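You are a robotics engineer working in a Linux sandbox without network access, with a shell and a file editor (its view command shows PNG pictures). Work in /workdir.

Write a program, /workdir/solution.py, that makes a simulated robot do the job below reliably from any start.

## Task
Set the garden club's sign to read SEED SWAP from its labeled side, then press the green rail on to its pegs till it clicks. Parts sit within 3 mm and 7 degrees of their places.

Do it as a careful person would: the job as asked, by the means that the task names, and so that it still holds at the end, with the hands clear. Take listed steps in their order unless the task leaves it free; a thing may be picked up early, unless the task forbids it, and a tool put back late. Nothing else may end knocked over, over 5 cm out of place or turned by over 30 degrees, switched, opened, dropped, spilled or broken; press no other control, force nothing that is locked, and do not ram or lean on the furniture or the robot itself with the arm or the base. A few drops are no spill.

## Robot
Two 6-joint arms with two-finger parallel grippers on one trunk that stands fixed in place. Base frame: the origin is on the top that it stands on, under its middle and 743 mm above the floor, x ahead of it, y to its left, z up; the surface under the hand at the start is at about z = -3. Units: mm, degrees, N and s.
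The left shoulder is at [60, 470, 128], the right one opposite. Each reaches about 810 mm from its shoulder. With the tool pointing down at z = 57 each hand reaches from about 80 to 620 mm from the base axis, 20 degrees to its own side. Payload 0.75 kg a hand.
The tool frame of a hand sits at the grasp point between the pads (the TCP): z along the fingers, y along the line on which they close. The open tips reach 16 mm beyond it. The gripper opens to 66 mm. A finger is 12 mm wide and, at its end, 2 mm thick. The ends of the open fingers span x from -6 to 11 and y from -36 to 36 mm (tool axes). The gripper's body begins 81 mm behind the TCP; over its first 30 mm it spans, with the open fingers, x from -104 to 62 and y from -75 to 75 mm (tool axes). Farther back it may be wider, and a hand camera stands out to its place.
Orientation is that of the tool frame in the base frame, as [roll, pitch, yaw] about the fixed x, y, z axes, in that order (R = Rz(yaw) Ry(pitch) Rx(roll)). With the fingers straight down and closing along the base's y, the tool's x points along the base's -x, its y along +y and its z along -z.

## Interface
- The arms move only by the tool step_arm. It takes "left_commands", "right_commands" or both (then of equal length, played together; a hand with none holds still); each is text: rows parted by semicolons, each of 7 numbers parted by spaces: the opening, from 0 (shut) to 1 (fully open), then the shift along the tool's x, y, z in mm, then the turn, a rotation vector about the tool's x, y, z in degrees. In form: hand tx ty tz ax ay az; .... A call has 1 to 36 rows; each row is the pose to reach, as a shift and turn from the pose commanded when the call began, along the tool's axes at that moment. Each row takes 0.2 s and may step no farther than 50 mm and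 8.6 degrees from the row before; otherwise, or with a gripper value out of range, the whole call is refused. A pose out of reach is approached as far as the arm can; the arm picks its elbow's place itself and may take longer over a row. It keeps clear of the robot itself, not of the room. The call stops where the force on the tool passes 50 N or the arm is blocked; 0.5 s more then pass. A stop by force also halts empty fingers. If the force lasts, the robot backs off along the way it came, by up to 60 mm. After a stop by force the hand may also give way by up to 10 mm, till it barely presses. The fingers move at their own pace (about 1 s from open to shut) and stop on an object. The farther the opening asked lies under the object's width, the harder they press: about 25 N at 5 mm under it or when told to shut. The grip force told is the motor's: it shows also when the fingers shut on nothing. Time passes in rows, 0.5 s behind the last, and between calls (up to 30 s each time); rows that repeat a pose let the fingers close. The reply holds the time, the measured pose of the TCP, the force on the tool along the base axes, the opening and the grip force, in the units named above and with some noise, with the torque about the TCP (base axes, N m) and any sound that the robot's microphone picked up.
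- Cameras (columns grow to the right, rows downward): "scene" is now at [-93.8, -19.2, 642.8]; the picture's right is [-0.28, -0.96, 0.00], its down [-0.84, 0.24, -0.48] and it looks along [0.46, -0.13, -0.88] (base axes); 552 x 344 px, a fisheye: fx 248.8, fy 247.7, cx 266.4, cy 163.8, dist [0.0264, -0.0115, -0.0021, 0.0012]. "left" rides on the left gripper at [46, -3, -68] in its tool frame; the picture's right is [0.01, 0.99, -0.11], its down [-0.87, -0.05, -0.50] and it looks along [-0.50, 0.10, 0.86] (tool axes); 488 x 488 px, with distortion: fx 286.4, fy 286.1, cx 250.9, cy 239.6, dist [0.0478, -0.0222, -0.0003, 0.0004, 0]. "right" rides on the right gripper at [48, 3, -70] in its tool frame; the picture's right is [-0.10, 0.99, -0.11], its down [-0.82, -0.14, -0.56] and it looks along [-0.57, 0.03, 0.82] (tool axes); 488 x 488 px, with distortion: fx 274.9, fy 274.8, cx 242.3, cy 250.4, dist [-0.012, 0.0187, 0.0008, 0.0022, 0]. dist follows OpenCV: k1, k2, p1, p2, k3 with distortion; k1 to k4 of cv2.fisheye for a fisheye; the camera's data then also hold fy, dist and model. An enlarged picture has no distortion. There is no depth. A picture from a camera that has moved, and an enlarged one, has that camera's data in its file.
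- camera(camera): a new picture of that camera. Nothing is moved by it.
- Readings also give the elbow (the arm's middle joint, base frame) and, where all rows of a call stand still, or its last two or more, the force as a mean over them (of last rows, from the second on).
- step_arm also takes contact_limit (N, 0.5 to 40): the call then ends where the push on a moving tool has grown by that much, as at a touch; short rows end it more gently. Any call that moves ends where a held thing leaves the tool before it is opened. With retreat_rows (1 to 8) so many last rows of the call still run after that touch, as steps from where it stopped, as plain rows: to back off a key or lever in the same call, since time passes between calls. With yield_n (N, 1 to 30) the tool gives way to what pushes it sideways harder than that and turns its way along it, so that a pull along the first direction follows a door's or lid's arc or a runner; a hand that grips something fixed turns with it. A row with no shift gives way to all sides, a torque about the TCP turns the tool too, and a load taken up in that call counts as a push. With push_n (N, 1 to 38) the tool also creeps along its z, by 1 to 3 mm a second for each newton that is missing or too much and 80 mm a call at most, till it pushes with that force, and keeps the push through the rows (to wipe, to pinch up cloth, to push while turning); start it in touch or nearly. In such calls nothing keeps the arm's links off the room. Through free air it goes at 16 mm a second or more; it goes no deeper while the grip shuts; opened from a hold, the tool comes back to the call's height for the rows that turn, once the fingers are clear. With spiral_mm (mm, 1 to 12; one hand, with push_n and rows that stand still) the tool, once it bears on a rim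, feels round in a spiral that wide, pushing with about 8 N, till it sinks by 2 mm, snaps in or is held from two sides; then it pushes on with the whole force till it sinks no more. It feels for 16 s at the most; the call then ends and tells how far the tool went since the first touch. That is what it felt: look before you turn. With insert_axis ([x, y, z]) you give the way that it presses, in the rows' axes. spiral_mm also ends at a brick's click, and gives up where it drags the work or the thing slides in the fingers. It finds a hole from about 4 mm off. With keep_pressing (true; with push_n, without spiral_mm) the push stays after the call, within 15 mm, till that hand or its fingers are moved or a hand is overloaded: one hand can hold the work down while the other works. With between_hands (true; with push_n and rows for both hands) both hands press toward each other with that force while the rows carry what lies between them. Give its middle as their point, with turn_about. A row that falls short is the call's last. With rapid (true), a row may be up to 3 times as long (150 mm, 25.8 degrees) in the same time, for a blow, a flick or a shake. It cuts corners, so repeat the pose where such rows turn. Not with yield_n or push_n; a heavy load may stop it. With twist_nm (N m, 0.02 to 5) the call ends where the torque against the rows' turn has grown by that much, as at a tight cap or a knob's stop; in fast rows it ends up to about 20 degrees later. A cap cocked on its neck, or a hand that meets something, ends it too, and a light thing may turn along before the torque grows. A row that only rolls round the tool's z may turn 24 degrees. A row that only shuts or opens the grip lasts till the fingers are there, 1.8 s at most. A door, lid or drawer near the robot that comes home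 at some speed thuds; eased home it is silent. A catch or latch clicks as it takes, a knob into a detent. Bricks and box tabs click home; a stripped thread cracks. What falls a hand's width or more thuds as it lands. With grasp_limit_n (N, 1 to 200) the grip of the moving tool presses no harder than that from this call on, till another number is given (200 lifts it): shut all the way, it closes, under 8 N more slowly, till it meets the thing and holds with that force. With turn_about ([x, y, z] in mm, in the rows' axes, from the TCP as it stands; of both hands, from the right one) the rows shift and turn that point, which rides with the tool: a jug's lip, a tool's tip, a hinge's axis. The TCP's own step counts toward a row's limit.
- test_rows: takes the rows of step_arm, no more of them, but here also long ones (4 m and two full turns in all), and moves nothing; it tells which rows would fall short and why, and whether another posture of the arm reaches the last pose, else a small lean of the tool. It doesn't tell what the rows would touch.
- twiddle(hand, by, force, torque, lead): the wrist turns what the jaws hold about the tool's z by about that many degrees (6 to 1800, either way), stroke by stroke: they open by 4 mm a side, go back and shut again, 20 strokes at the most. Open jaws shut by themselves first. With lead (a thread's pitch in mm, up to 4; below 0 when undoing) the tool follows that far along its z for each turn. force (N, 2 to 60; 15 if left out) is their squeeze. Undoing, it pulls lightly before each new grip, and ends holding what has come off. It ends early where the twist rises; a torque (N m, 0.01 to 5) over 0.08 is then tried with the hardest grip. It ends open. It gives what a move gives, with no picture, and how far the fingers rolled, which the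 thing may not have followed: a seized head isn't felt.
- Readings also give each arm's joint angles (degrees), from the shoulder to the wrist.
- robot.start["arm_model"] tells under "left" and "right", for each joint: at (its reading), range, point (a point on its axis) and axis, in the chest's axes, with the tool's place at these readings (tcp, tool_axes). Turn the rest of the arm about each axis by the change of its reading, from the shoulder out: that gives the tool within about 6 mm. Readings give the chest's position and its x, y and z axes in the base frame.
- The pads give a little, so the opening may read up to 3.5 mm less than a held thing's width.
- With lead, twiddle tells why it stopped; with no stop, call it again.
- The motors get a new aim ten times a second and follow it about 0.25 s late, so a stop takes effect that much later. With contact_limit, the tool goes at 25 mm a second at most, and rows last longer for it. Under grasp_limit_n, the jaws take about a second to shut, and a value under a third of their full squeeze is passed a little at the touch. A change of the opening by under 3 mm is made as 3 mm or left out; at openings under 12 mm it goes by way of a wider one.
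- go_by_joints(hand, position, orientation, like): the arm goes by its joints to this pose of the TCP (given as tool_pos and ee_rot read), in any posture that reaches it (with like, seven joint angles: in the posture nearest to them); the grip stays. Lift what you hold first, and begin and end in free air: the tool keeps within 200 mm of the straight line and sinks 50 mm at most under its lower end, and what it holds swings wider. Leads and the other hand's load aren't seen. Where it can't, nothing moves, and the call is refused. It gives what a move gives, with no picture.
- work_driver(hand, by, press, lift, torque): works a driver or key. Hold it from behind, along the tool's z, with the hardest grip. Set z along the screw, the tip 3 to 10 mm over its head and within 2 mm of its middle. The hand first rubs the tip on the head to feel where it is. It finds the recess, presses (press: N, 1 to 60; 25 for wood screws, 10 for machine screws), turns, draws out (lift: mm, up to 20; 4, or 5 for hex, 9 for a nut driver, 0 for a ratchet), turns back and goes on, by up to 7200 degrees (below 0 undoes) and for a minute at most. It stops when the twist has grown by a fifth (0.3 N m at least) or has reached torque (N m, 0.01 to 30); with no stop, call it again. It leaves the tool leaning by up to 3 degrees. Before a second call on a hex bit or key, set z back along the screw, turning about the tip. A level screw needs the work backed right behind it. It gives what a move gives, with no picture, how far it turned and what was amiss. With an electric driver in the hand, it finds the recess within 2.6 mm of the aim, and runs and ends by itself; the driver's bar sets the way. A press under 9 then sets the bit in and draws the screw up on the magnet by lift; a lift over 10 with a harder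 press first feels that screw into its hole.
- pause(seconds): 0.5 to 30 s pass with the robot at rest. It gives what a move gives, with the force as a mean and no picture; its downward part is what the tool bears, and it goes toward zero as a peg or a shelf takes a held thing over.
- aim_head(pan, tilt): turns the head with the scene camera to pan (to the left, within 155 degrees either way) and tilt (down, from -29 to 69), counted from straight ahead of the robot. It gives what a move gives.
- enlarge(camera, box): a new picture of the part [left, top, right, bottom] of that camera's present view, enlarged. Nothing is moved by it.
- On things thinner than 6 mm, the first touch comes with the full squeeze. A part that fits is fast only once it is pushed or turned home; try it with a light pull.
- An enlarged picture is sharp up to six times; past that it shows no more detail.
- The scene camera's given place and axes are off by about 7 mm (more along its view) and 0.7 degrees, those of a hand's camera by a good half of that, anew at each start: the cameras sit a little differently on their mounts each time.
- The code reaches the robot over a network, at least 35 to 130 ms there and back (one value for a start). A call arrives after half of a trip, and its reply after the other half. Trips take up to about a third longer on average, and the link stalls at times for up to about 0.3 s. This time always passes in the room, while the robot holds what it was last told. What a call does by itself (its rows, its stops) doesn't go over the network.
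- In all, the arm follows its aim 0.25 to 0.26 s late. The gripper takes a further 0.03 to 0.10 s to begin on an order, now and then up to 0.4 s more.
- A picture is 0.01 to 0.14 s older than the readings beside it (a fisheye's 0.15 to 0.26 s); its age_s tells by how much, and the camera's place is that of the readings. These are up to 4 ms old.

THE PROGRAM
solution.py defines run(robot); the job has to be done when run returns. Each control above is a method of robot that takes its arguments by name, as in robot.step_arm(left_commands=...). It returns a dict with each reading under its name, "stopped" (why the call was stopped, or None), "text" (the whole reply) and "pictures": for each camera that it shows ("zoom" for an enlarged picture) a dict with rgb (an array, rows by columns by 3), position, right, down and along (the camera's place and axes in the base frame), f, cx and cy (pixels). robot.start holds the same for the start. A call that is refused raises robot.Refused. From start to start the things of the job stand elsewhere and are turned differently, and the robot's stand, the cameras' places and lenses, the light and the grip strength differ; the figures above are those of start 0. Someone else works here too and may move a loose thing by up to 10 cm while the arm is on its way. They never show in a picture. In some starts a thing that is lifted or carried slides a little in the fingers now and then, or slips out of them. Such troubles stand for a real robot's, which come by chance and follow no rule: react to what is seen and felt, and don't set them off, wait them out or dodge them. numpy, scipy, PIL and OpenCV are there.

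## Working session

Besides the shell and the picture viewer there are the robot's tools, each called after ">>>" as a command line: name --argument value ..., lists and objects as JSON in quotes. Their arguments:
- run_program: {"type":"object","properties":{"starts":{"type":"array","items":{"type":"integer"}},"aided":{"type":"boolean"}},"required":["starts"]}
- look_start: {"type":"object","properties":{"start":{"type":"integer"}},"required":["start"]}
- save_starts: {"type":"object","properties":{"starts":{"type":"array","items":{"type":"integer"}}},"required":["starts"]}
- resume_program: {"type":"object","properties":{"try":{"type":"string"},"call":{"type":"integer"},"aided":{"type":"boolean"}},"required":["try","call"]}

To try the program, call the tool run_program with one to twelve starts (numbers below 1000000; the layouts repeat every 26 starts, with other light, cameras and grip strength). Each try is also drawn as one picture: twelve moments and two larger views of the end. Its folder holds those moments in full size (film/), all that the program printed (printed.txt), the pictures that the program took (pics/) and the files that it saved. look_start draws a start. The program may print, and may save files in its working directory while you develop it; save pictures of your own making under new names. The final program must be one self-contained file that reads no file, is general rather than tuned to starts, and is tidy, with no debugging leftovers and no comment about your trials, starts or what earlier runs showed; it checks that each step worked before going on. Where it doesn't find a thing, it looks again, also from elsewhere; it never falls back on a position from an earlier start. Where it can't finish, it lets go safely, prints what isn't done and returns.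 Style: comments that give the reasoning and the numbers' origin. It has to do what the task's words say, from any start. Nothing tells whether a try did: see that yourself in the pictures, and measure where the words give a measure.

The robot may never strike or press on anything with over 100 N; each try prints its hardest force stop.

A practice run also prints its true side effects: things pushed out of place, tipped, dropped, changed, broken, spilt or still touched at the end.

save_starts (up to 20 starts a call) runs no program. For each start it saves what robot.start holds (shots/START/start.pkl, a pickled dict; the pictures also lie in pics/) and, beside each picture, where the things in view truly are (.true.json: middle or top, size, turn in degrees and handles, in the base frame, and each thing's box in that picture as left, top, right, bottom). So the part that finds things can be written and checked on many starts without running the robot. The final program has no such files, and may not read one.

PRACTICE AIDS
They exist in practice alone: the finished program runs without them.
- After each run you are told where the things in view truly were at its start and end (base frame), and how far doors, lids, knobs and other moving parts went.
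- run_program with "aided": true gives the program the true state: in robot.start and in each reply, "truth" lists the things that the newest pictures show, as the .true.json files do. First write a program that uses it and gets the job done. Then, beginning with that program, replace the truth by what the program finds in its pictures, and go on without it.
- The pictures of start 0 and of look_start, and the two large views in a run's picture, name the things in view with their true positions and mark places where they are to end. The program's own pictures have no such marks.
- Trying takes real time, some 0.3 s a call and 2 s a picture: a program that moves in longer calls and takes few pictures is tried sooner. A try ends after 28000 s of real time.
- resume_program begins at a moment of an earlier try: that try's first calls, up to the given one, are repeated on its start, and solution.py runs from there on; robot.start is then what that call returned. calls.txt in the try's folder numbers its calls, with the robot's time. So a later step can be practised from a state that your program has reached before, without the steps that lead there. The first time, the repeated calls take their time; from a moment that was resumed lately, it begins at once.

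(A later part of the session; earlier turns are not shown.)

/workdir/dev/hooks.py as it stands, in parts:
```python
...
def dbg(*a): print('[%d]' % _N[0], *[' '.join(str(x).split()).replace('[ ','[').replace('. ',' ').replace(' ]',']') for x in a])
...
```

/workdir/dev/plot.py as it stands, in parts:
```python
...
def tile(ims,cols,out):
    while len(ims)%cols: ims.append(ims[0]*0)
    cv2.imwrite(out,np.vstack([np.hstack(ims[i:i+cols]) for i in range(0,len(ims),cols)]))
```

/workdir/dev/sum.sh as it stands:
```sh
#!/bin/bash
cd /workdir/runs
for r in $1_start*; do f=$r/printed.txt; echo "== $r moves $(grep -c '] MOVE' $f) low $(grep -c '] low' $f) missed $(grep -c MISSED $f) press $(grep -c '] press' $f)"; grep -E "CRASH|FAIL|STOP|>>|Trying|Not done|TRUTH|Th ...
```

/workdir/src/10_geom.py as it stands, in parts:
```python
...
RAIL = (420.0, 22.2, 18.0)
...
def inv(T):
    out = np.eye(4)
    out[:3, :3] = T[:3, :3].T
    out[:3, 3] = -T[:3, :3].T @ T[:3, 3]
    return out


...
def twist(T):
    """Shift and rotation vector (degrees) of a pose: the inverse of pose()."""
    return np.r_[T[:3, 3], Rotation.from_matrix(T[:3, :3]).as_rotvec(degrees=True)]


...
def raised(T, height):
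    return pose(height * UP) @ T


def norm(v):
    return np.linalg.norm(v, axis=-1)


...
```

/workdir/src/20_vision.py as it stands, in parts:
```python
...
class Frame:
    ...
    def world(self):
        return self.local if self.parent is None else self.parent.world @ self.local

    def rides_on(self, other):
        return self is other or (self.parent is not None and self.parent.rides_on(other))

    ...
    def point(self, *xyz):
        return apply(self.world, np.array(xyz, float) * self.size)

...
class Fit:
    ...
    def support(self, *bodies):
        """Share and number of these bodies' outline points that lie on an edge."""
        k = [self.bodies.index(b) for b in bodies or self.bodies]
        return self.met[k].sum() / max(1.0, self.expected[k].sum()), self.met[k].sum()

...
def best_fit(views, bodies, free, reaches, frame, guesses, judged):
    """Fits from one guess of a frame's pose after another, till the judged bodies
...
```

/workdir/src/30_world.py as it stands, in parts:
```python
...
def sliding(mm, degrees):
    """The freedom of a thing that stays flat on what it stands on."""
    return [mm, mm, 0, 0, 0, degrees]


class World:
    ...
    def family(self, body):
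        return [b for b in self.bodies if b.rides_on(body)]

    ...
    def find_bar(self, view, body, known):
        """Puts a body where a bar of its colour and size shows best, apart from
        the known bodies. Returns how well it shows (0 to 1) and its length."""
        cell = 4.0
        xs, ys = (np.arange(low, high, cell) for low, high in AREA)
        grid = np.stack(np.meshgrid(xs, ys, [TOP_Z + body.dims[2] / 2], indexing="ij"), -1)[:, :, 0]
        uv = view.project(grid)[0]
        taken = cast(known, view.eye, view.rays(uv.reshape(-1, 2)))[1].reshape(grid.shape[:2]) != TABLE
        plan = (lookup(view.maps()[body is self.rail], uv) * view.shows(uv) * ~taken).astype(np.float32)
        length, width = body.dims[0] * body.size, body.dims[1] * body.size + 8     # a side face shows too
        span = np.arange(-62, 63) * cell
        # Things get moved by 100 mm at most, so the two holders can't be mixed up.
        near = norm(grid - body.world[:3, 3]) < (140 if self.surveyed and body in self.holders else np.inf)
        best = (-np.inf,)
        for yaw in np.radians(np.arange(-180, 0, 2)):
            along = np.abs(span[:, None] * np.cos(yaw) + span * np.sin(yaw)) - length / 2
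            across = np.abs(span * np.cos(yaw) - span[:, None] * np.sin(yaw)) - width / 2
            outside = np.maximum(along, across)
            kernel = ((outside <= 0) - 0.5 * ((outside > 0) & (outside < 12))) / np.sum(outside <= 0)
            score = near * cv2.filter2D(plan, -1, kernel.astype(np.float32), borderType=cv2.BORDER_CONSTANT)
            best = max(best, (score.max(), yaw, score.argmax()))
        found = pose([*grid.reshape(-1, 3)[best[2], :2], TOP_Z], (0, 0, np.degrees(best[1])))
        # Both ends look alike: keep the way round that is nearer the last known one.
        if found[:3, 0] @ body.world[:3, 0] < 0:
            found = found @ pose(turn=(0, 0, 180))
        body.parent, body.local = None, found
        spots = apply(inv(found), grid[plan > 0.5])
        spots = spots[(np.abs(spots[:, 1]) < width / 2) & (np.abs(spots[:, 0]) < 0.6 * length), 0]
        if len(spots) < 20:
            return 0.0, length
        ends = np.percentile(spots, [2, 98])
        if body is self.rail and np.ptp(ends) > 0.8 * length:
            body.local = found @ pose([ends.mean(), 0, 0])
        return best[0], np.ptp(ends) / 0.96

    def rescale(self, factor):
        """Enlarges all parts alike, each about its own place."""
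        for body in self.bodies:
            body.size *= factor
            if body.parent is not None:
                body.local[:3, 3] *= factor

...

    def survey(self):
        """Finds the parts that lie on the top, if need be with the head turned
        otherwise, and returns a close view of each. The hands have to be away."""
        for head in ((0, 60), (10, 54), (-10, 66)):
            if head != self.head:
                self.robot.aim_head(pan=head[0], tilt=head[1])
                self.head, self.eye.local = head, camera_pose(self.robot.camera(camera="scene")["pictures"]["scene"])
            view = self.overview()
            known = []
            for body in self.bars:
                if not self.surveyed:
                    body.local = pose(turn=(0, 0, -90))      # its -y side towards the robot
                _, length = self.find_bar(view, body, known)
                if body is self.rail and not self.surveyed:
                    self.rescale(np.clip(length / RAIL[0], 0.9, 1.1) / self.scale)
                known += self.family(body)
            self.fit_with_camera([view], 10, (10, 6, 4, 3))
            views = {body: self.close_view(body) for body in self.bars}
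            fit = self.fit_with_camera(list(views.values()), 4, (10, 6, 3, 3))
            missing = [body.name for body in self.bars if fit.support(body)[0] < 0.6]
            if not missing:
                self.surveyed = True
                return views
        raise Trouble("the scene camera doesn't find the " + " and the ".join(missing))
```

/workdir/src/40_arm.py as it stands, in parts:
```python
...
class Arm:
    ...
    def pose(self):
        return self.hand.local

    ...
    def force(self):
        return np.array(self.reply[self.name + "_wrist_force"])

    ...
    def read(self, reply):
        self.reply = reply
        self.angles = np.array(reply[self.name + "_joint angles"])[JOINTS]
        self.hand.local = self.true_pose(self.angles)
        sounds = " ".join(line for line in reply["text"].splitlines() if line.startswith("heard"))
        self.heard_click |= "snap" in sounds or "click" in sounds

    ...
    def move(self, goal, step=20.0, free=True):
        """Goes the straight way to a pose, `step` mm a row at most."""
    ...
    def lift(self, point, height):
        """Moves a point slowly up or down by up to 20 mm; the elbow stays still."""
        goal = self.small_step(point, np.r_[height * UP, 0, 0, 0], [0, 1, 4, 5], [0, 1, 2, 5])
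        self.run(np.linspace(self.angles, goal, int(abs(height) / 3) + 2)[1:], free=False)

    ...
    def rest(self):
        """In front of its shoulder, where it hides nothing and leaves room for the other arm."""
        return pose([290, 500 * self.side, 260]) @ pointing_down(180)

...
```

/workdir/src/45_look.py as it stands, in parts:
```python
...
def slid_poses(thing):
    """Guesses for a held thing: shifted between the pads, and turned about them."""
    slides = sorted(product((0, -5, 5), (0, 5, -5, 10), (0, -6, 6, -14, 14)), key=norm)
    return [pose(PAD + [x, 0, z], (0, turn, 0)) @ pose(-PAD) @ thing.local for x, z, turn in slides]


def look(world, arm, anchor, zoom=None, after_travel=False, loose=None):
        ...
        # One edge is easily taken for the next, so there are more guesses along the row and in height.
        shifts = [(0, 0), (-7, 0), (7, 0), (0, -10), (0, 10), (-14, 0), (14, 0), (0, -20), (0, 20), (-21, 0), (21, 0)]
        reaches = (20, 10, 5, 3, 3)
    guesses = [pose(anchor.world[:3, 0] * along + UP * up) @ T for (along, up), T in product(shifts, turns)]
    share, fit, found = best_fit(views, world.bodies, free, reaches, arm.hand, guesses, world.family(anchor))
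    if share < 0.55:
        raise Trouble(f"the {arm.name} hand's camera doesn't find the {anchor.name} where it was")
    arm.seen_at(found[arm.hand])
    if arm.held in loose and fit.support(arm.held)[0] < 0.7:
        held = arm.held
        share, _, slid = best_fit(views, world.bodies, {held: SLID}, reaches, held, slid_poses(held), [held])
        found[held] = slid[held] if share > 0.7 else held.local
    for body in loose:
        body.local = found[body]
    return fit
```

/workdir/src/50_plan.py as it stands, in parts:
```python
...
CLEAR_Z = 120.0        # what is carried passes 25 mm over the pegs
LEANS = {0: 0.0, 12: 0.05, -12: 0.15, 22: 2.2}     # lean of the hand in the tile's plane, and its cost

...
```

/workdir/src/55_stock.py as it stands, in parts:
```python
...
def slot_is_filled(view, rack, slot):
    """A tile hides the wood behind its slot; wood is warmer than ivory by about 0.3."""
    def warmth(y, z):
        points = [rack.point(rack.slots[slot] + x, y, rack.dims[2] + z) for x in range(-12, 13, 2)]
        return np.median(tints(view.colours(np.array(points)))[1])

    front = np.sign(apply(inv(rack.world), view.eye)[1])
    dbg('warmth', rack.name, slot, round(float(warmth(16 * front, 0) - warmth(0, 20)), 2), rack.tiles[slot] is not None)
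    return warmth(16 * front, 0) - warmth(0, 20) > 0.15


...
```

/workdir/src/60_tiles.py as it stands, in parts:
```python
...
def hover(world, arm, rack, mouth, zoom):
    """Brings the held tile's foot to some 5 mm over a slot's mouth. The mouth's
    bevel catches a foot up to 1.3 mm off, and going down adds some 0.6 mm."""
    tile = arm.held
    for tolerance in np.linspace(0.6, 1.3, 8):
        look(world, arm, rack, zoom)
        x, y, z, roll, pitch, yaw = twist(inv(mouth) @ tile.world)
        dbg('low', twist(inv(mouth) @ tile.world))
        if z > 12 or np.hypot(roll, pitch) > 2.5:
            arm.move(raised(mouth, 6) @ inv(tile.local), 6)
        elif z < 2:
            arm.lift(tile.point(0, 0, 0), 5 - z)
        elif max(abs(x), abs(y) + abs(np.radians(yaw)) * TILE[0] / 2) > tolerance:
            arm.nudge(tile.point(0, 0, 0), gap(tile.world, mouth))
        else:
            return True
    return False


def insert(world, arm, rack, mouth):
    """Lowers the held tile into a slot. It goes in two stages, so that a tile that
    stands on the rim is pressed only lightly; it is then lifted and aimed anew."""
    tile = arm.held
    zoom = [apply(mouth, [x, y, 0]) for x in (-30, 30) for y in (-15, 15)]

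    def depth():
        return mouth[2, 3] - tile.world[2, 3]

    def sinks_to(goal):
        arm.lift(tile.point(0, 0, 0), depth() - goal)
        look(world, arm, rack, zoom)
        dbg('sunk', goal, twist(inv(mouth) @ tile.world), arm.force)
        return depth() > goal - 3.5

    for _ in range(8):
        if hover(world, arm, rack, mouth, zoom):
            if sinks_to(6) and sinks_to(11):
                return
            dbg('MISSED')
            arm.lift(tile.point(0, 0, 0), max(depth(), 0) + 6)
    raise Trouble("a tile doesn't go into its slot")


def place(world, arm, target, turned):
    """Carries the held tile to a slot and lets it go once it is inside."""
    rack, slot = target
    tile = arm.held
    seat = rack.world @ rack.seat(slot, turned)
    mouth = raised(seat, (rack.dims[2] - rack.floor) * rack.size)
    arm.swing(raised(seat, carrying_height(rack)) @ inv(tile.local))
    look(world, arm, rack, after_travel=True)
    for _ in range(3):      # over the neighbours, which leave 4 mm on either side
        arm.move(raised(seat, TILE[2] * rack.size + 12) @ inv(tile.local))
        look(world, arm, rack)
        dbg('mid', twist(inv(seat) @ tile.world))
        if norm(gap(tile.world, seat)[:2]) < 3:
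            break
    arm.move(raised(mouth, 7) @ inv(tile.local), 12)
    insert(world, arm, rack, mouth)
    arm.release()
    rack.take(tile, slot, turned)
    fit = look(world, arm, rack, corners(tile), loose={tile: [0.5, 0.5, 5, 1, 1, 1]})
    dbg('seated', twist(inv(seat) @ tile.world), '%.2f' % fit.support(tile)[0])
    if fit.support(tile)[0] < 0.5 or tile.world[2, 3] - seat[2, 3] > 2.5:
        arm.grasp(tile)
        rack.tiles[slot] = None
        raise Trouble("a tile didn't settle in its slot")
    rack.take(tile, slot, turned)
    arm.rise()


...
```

```bash
cd /workdir && python3 - <<'E'
def rep(p,*pairs):
    s=open(p).read()
    for a,b in zip(pairs[::2],pairs[1::2]):
        assert a in s,a
        s=s.replace(a,b)
    open(p,'w').write(s)
rep('src/45_look.py','''    if arm.held in loose and fit.support(arm.held)[0] < 0.7:
        held = arm.held
''','''    held = arm.held
    if held in world.tiles and fit.support(held)[0] < 0.6:      # it has slid, if another pose matches far better
''','''held, slid_poses(held), [held])
        found[held] = slid[held] if share > 0.7 else held.local
''','''held, slid_poses(held), [held])
        dbg('SLID?', fit.support(held), share, twist(inv(held.local) @ slid[held]))
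        if share > 0.85:
            found.update(slid)
''')
rep('src/30_world.py','''        # Things get moved by 100 mm at most, so the two holders can't be mixed up.
        near = norm(grid - body.world[:3, 3]) < (140 if self.surveyed and body in self.holders else np.inf)
''','','near * cv2','cv2','''            known = []
            for body in self.bars:
                if not self.surveyed:
                    body.local = pose(turn=(0, 0, -90))      # its -y side towards the robot
                _, length = self.find_bar(view, body, known)
                if body is self.rail and not self.surveyed:
                    self.rescale(np.clip(length / RAIL[0], 0.9, 1.1) / self.scale)
                known += self.family(body)
''','''            (self.find_moved if self.surveyed else self.find_all)(view)
''','''    def survey(self):''','''    def find_all(self, view):
        """The rail comes first, as its length gives the size of the rest."""
        known = []
        for body in self.bars:
            body.local = pose(turn=(0, 0, -90))      # its -y side towards the robot
            length = self.find_bar(view, body, known)
            if body is self.rail:
                self.rescale(np.clip(length / RAIL[0], 0.9, 1.1) / self.scale)
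            known += self.family(body)

    def find_moved(self, view):
        """A part keeps its last place unless it shows better where its colour is."""
        for body in self.bars:
            last = body.local
            self.find_bar(view, body, [other for other in self.bodies if not other.rides_on(body)])
            guesses = [last] + [body.local @ pose([0, y, 0]) for y in (0, -12, 12)]     # tiles hide its far half
            body.local = best_fit([view], self.bodies, {body: sliding(10, 3)}, (10, 6, 4, 3),
                                  body, guesses, self.family(body))[2][body]

    def survey(self):''','Returns how well it shows (0 to 1) and its length.','Returns the length that it has there.','return 0.0, length','return length','return best[0], np.ptp','return np.ptp')
rep('src/50_plan.py','-12: 0.15','-12: 0.6')
rep('src/55_stock.py','by about 0.3.','by 0.4 or more.','> 0.15','> 0.18')
rep('src/60_tiles.py','''        return depth() > goal - 3.5
''','''        return depth() > least and arm.force[2] < 12      # friction alone shows up to 5 N
''','def sinks_to(goal):','def sinks(goal, least):','''            if sinks_to(6) and sinks_to(11):
                return
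            dbg('MISSED')
            arm.lift(tile.point(0, 0, 0), max(depth(), 0) + 6)
''','''            free_height = arm.pose[2, 3]
            if sinks(5.5, 2.5) and sinks(11.5, 7):
                return
            dbg('MISSED')
            arm.lift(tile.point(0, 0, 0), max(free_height - arm.pose[2, 3], 5))
''','arm.move(raised(mouth, 7) @','arm.move(raised(mouth, 6) @')
E
sed -i 's/not seen"/not seen|SLID"/' dev/sum.sh
cat > dev/rep.py <<'E'
def rep(p,*pairs):
    p='/workdir/src/'+p; s=open(p).read()
    for a,b in zip(pairs[::2],pairs[1::2]):
        assert s.count(a)==1,(s.count(a),a)
        s=s.replace(a,b)
    open(p,'w').write(s)
E
dev/mk.sh
```

```text
(no output)
```

>>> run_program --starts '[6,7,9,10,11,12]' --aided true

```text
start 6: the program ran to its end; ended at 451 s after 397 calls; force stops 0; side effects: none; picture: runs/014_start6/film.png
truly, at the start (base frame, mm): sign stand middle [174.0, 27.0, 43.0], turned -84.0 degrees; letter p tile middle [343.0, -36.0, 36.0], turned -105.0 degrees; letter e tile middle [350.0, 290.0, 36.0], turned 76.0 degrees; letter s tile middle [283.0, -268.0, 36.0], turned -105.0 degrees; letter w tile middle [313.0, -152.0, 36.0], turned -105.0 degrees; letter d tile middle [298.0, -210.0, 36.0], turned 76.0 degrees; letter s tile middle [306.0, 115.0, 36.0], turned -104.0 degrees; letter a tile middle [321.0, 173.0, 36.0], turned 76.0 degrees; letter e tile middle [364.0, 348.0, 36.0], turned 76.0 degrees; top rail middle [495.0, 0.0, 3.0], turned -125.0 degrees; letter r tile middle [328.0, -94.0, 36.0], turned -104.0 degrees; letter holder middle [313.0, -152.0, 4.0], turned -104.0 degrees; letter b tile middle [335.0, 232.0, 36.0], turned -104.0 degrees; letter holder middle [335.0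, 232.0, 4.0], turned -104.0 degrees
truly, at the end (base frame, mm): sign stand middle [174.0, 27.0, 43.0], turned -84.0 degrees; letter p tile middle [191.0, -142.0, 45.0], turned -84.0 degrees; letter e tile middle [166.0, 107.0, 45.0], turned -84.0 degrees; letter s tile middle [178.0, -9.0, 45.0], turned -84.0 degrees; letter w tile middle [182.0, -53.0, 45.0], turned -84.0 degrees; letter d tile middle [171.0, 62.0, 45.0], turned -85.0 degrees; letter s tile middle [158.0, 196.0, 45.0], turned -85.0 degrees; letter a tile middle [187.0, -98.0, 45.0], turned -84.0 degrees; letter e tile middle [163.0, 151.0, 45.0], turned -85.0 degrees; top rail middle [174.0, 27.0, 90.0], turned -84.0 degrees; letter b tile middle [334.0, 232.0, 36.0], turned -104.0 degrees; letter holder middle [334.0, 232.0, 4.0], turned -104.0 degrees; letter holder middle [313.0, -153.0, 4.0], turned -105.0 degrees
                                                                                                                                                                                                                                                                                                                                                                                                                                                                                                                                                                                                                                                                                                                                                                                                                                                                                                                                                                                                                                                                                                                                                                                                                                                                                                                                                                                                                                                                                                                                                    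                                                                                                                                                                                                                                                                                                                                                                                                                                                                                                                                                                                                                                                                                                                                                                                                                                                                                                                                                                                                                                              .

start 7: the program ran to its end; ended at 1212 s after 1033 calls; force stops 5, the hardest at 61 N; side effects: none; picture: runs/014_start7/film.png
truly, at the start (base frame, mm): sign stand middle [142.0, -88.0, 40.0], turned 91.0 degrees; letter p tile middle [293.0, -193.0, 34.0], turned -95.0 degrees; letter e tile middle [305.0, -86.0, 34.0], turned -95.0 degrees; letter s tile middle [294.0, 69.0, 34.0], turned 94.0 degrees; letter w tile middle [287.0, -247.0, 34.0], turned -95.0 degrees; letter d tile middle [289.0, 232.0, 34.0], turned 92.0 degrees; letter s tile middle [281.0, -301.0, 34.0], turned -99.0 degrees; letter a tile middle [292.0, 123.0, 34.0], turned 90.0 degrees; letter e tile middle [288.0, 286.0, 34.0], turned -90.0 degrees; top rail middle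 [389.0, -146.0, 3.0], turned -97.0 degrees; letter r tile middle [299.0, -140.0, 34.0], turned -97.0 degrees; letter holder middle [293.0, -193.0, 4.0], turned -97.0 degrees; letter b tile middle [291.0, 178.0, 34.0], turned -88.0 degrees; letter holder middle [291.0, 178.0, 4.0], turned -88.0 degrees
truly, at the end (base frame, mm): sign stand middle [142.0, -86.0, 40.0], turned 91.0 degrees; letter p tile middle [139.0, 69.0, 41.0], turned 91.0 degrees; letter e tile middle [145.0, -199.0, 41.0], turned 91.0 degrees; letter s tile middle [141.0, -53.0, 41.0], turned 91.0 degrees; letter w tile middle [141.0, -13.0, 41.0], turned 91.0 degrees; letter d tile middle [143.0, -118.0, 41.0], turned 91.0 degrees; letter s tile middle [145.0, -240.0, 41.0], turned 91.0 degrees; letter a tile middle [140.0, 28.0, 41.0], turned 91.0 degrees; letter e tile middle [144.0, -158.0, 41.0], turned 92.0 degrees; top rail middle [142.0, -86.0, 82.0], turned -89.0 degrees; letter holder middle [292.0, -195.0, 4.0], turned -96.0 degrees; letter b tile middle [289.0, 178.0, 34.0], turned -89.0 degrees; letter holder middle [288.0, 179.0, 4.0], turned -89.0 degrees; letter r tile middle [298.0, -141.0, 34.0], turned -97.0 degrees
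                                                                                                                                                                                                                                                                                                                                                                                                                                                                                                                                                                                                                                                                                                                                                                                                                                                                                                                                                                                                                                                                                                                                                                                                                                                                                                                                                                                                                                                                                                                                                                                                                                                                                                                                                                                                                                                                                                                                                                                                                                                                                                                                                                                                                                                                                                                                                                                                                                                                                                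                                                                                                  .

start 9: the program ran to its end; ended at 619 s after 594 calls; force stops 0; side effects: none; picture: runs/014_start9/film.png
truly, at the start (base frame, mm): sign stand middle [120.0, -22.0, 41.0], turned -82.0 degrees; letter p tile middle [242.0, 172.0, 35.0], turned -92.0 degrees; letter e tile middle [247.0, 344.0, 35.0], turned -92.0 degrees; letter s tile middle [282.0, -252.0, 35.0], turned -82.0 degrees; letter w tile middle [240.0, 115.0, 35.0], turned 88.0 degrees; letter d tile middle [268.0, -138.0, 35.0], turned -83.0 degrees; letter s tile middle [275.0, -195.0, 35.0], turned -83.0 degrees; letter a tile middle [245.0, 286.0, 35.0], turned -92.0 degrees; letter e tile middle [253.0, -25.0, 35.0], turned 97.0 degrees; top rail middle [323.0, 182.0, 3.0], turned -89.0 degrees; letter r tile middle [261.0, -81.0, 35.0], turned -83.0 degrees; letter holder middle [268.0, -138.0, 4.0], turned -83.0 degrees; letter b tile middle [244.0, 229.0, 35.0], turned -92.0 degrees; letter holder middle [244.0, 229.0, 4.0], turned -92.0 degrees
truly, at the end (base frame, mm): sign stand middle [120.0, -22.0, 41.0], turned -82.0 degrees; letter p tile middle [143.0, -183.0, 43.0], turned -81.0 degrees; letter e tile middle [110.0, 54.0, 43.0], turned -82.0 degrees; letter w tile middle [131.0, -98.0, 43.0], turned -82.0 degrees; letter d tile middle [116.0, 12.0, 43.0], turned -82.0 degrees; letter s tile middle [98.0, 139.0, 43.0], turned -82.0 degrees; letter a tile middle [137.0, -140.0, 43.0], turned -82.0 degrees; letter e tile middle [104.0, 97.0, 43.0], turned -82.0 degrees; top rail middle [120.0, -22.0, 92.0], turned -82.0 degrees; letter r tile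 middle [261.0, -84.0, 35.0], turned -83.0 degrees; letter holder middle [268.0, -141.0, 4.0], turned -83.0 degrees; letter b tile middle [243.0, 229.0, 35.0], turned -92.0 degrees; letter holder middle [243.0, 229.0, 4.0], turned -92.0 degrees
                                                                                                                                                                                                                                                                                                                                                                                                                                                                                                                                                                                                                                                                                                                                                                                                                                                                                                                                                                                                                                                                                                                                                                                                                                                                                                                                                                                                                                                                                                                                                                                                                                                                                                                                                                                                                                                                                                                                                                                                                                                                                                                                                                                                                                           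                                                                                                                                                                                                                                                                                                                                                       .

start 10: the program ran to its end; ended at 1039 s after 895 calls; force stops 2, the hardest at 56 N; side effects: none; picture: runs/014_start10/film.png
truly, at the start (base frame, mm): sign stand middle [146.0, 65.0, 40.0], turned -98.0 degrees; letter p tile middle [256.0, -174.0, 34.0], turned 90.0 degrees; letter e tile middle [252.0, -60.0, 34.0], turned -89.0 degrees; letter s tile middle [261.0, -288.0, 34.0], turned 95.0 degrees; letter w tile middle [321.0, 278.0, 34.0], turned 77.0 degrees; letter d tile middle [284.0, 111.0, 34.0], turned 78.0 degrees; letter s tile middle [259.0, -231.0, 34.0], turned -88.0 degrees; letter a tile middle [309.0, 222.0, 34.0], turned 78.0 degrees; letter e tile middle [271.0, 55.0, 34.0], turned 79.0 degrees; top rail middle [423.0, 142.0, 2.0], turned -107.0 degrees; letter b tile middle [296.0, 167.0, 34.0], turned -103.0 degrees; letter holder middle [296.0, 167.0, 3.0], turned -103.0 degrees; letter r tile middle [254.0, -117.0, 34.0], turned -88.0 degrees; letter holder middle [256.0, -174.0, 3.0], turned -88.0 degrees
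truly, at the end (base frame, mm): sign stand middle [146.0, 64.0, 40.0], turned -98.0 degrees; letter p tile middle [125.0, -97.0, 42.0], turned -98.0 degrees; letter e tile middle [157.0, 139.0, 42.0], turned -98.0 degrees; letter s tile middle [168.0, 224.0, 42.0], turned -98.0 degrees; letter w tile middle [136.0, -12.0, 42.0], turned -98.0 degrees; letter d tile middle [151.0, 97.0, 42.0], turned -98.0 degrees; letter s tile middle [142.0, 30.0, 42.0], turned -97.0 degrees; letter a tile middle [131.0, -54.0, 42.0], turned -98.0 degrees; letter e tile middle [162.0, 182.0, 42.0], turned -97.0 degrees; top rail middle [146.0, 64.0, 85.0], turned -98.0 degrees; letter b tile middle [296.0, 168.0, 34.0], turned -103.0 degrees; letter holder middle [295.0, 168.0, 3.0], turned -103.0 degrees; letter holder middle [256.0, -173.0, 3.0], turned -88.0 degrees; letter r tile middle [254.0, -116.0, 34.0], turned -88.0 degrees
                                                                                                                                                                                                                                                                                                                                                                                                                                                                                                                                                                                                                                                                                                                                                                                                                                                                                                                                                                                                                                                                                                                                                                                                                                                                                                                                                                                                                                                                                                                         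                                                                                                                                                                                                                                                                                                                                                                                                                                                                                                                                                                                                                                                                                                                                                                                                                                                                                                                                                                                                                                                                         .

start 11: the program ran to its end; ended at 1194 s after 938 calls; force stops 1, the hardest at 56 N; side effects: none; picture: runs/014_start11/film.png
truly, at the start (base frame, mm): sign stand middle [162.0, -11.0, 38.0], turned 101.0 degrees; letter p tile middle [386.0, 362.0, 31.0], turned 70.0 degrees; letter e tile middle [339.0, -169.0, 31.0], turned 78.0 degrees; letter s tile middle [318.0, -275.0, 31.0], turned -102.0 degrees; letter w tile middle [368.0, 311.0, 31.0], turned -112.0 degrees; letter d tile middle [313.0, 157.0, 31.0], turned 71.0 degrees; letter s tile middle [359.0, -62.0, 31.0], turned -101.0 degrees; letter a tile middle [329.0, -222.0, 31.0], turned 79.0 degrees; letter e tile middle [331.0, 208.0, 31.0], turned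 -112.0 degrees; top rail middle [458.0, -94.0, 1.0], turned 86.0 degrees; letter r tile middle [349.0, -115.0, 31.0], turned -101.0 degrees; letter holder middle [339.0, -169.0, 2.0], turned -101.0 degrees; letter b tile middle [350.0, 260.0, 31.0], turned -110.0 degrees; letter holder middle [350.0, 260.0, 2.0], turned -110.0 degrees
truly, at the end (base frame, mm): sign stand middle [163.0, -10.0, 38.0], turned 101.0 degrees; letter p tile middle [133.0, 141.0, 39.0], turned 101.0 degrees; letter e tile middle [185.0, -121.0, 39.0], turned 102.0 degrees; letter s tile middle [156.0, 21.0, 39.0], turned 102.0 degrees; letter w tile middle [148.0, 62.0, 39.0], turned 101.0 degrees; letter d tile middle [169.0, -41.0, 39.0], turned 101.0 degrees; letter s tile middle [193.0, -161.0, 39.0], turned 101.0 degrees; letter a tile middle [140.0, 102.0, 39.0], turned 101.0 degrees; letter e tile middle [177.0, -81.0, 39.0], turned 101.0 degrees; top rail middle [163.0, -10.0, 80.0], turned 101.0 degrees; letter b tile middle [348.0, 260.0, 31.0], turned -110.0 degrees; letter holder middle [348.0, 260.0, 2.0], turned -110.0 degrees; letter holder middle [337.0, -170.0, 2.0], turned -101.0 degrees
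                                                                                                                                                                                                                                                                                                                                                                                                                                                                                                                                                                                                                                                                                                                                                                                                                                                                                                                                                                                                                                                                                                                                                                                                                                                                                                                                                                                                                                                                                                                                                                                                                                                                                                                                                                                                                                                                                                                                                                                                                                                                                                                                                                                                                                                                                                                                                                                                                                                                                                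                                                                                                  .

start 12: the program ran to its end; ended at 642 s after 596 calls; force stops 0; side effects: none; picture: runs/014_start12/film.png
truly, at the start (base frame, mm): sign stand middle [126.0, 105.0, 42.0], turned 91.0 degrees; letter p tile middle [265.0, 130.0, 35.0], turned -88.0 degrees; letter e tile middle [292.0, -72.0, 35.0], turned 89.0 degrees; letter s tile middle [260.0, 246.0, 35.0], turned 92.0 degrees; letter w tile middle [258.0, 304.0, 35.0], turned 92.0 degrees; letter d tile middle [267.0, 73.0, 35.0], turned -87.0 degrees; letter s tile middle [289.0, -246.0, 35.0], turned -91.0 degrees; letter a tile middle [290.0, -188.0, 35.0], turned -91.0 degrees; letter e tile middle [289.0, -304.0, 35.0], turned 87.0 degrees; top rail middle [406.0, 0.0, 3.0], turned -86.0 degrees; letter b tile middle [263.0, 188.0, 35.0], turned -88.0 degrees; letter r tile middle [291.0, -130.0, 35.0], turned -91.0 degrees; letter holder middle [263.0, 188.0, 4.0], turned -88.0 degrees; letter holder middle [290.0, -188.0, 4.0], turned -91.0 degrees
truly, at the end (base frame, mm): sign stand middle [126.0, 105.0, 42.0], turned 91.0 degrees; letter p tile middle [285.0, 115.0, 35.0], turned -88.0 degrees; letter e tile middle [292.0, -72.0, 35.0], turned 89.0 degrees; letter s tile middle [125.0, 139.0, 43.0], turned 91.0 degrees; letter w tile middle [275.0, 289.0, 35.0], turned 92.0 degrees; letter d tile middle [123.0, 49.0, 58.0], turned 93.0 degrees; letter s tile middle [289.0, -246.0, 35.0], turned -91.0 degrees; letter a tile middle [128.0, -16.0, 43.0], turned 91.0 degrees; letter e tile middle [289.0, -304.0, 35.0], turned 87.0 degrees; top rail middle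 [406.0, 0.0, 3.0], turned -86.0 degrees; letter b tile middle [283.0, 173.0, 35.0], turned -89.0 degrees; letter holder middle [290.0, -188.0, 4.0], turned -91.0 degrees; letter holder middle [283.0, 174.0, 4.0], turned -88.0 degrees; letter r tile middle [291.0, -130.0, 35.0], turned -91.0 degrees
                                                                                                                                                                                                                                                                                                                                                                                                                                                                                                                                                                                                                                                                                                                                                                                                                                                                                                                                                                                                                                                                                                                                                                                                                                                                                                                                                                                                                                                                                                                                                                                                                                                                                                                                                                                                                                                                                                                                                                                                                                                                                                                                                                                   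                                                                                                                                                                                                                                                                                                                                                                                                               .
```

```bash
cd /workdir; dev/sum.sh 014 200
```

```text
== 014_start10 moves 9 low 25 missed 1 press 179
  [540] >> heard: snap
Trying to press the rail home: the rail doesn't lie on both posts
Trying to press the rail home: no click was heard
Trying to press the rail home: no click was heard
Trying to press the rail home: no click was heard
  [811] STOPPED stopped in row 3 (left hand): the force on the tool passed its limit at 56 N (the readings are from after the stop); the commanded pose is now the measured one
  [811] >> stops so far: 1, the hardest at 56 N
  [811] >> stopped in row 3 (left hand): the force on the tool passed its limit at 56 N (the readings are from after the stop); the commanded pose is now the measured one
Trying to press the rail home: the left arm was stopped: stopped in row 3 (left hand): the force on the tool passed its limit at 56 N (the readings are from after the stop); the commanded pose is now 
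  [812] >> stops so far: 1, the hardest at 56 N
== 014_start11 moves 8 low 38 missed 6 press 237
  [516] >> heard: snap
Trying to press the rail home: the rail doesn't lie on both posts
Trying to press the rail home: no click was heard
Trying to press the rail home: no click was heard
  [750] STOPPED stopped in row 3 (left hand): the force on the tool passed its limit at 56 N (the readings are from after the stop); the commanded pose is now the measured one
  [750] >> stops so far: 1, the hardest at 56 N
  [750] >> stopped in row 3 (left hand): the force on the tool passed its limit at 56 N (the readings are from after the stop); the commanded pose is now the measured one
Trying to press the rail home: the left arm was stopped: stopped in row 3 (left hand): the force on the tool passed its limit at 56 N (the readings are from after the stop); the commanded pose is now 
  [751] >> stops so far: 1, the hardest at 56 N
  [752] >> stops so far: 1, the hardest at 56 N
== 014_start12 moves 4 low 80 missed 26 press 0
Trying to set the tiles: a tile didn't settle in its slot
Trying to set the tiles: a tile didn't settle in its slot
[275] TRUTH MOVED letter holderTrue [263 188 4 -88.] [268 184 4 -89.]
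[302] TRUTH MOVED letter holderTrue [268 184 4 -89.] [274 179 4 -89.]
[323] TRUTH MOVED letter holderTrue [274 179 4 -89.] [280 173 4 -90.]
Trying to set the tiles: a tile doesn't go into its slot
[434] TRUTH MOVED letter holderTrue [280 173 4 -90.] [286 171 4 -91.]
Trying to set the tiles: a tile doesn't go into its slot
[439] TRUTH TILTED letter d tile [279.0, 522.0, 217.0] 9
[477] TRUTH TILTED letter w tile [277.0, 295.0, 35.0] 9
== 014_start6 moves 8 low 23 missed 1 press 12
[326] TRUTH MOVED top rail [495 0 3 -125.] [501 -4 3 -126.]
  [390] >> heard: snap
The sign reads SEED SWAP and the rail has clicked home.
== 014_start7 moves 11 low 88 missed 17 press 157
Trying to set the tiles: a tile doesn't go into its slot
[480] TRUTH TILTED letter p tile [287.0, -497.0, 234.0] 12
  [769] STOPPED stopped in row 3 (right hand): the force on the tool passed its limit at 54 N (the readings are from after the stop); the commanded pose is now the measured one
  [769] >> stops so far: 1, the hardest at 54 N
  [769] >> stopped in row 3 (right hand): the force on the tool passed its limit at 54 N (the readings are from after the stop); the commanded pose is now the measured one
Trying to press the rail home: the right arm was stopped: stopped in row 3 (right hand): the force on the tool passed its limit at 54 N (the readings are from after the stop); the commanded pose is no
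  [770] >> stops so far: 1, the hardest at 54 N
  [771] >> stops so far: 1, the hardest at 54 N
  [772] >> stops so far: 1, the hardest at 54 N
  [777] >> stops so far: 1, the hardest at 54 N
== 014_start9 moves 12 low 22 missed 0 press 0
Trying to put the rail on: a place is out of the left arm's reach
Trying to put the rail on: a place is out of the left arm's reach
Trying to put the rail on: a place is out of the left arm's reach
Trying to put the rail on: a place is out of the left arm's reach
Trying to put the rail on: a place is out of the left arm's reach
Trying to put the rail on: a place is out of the left arm's reach
Trying to let go: a place is out of the left arm's reach
Not done: put the rail on, press the rail home
```

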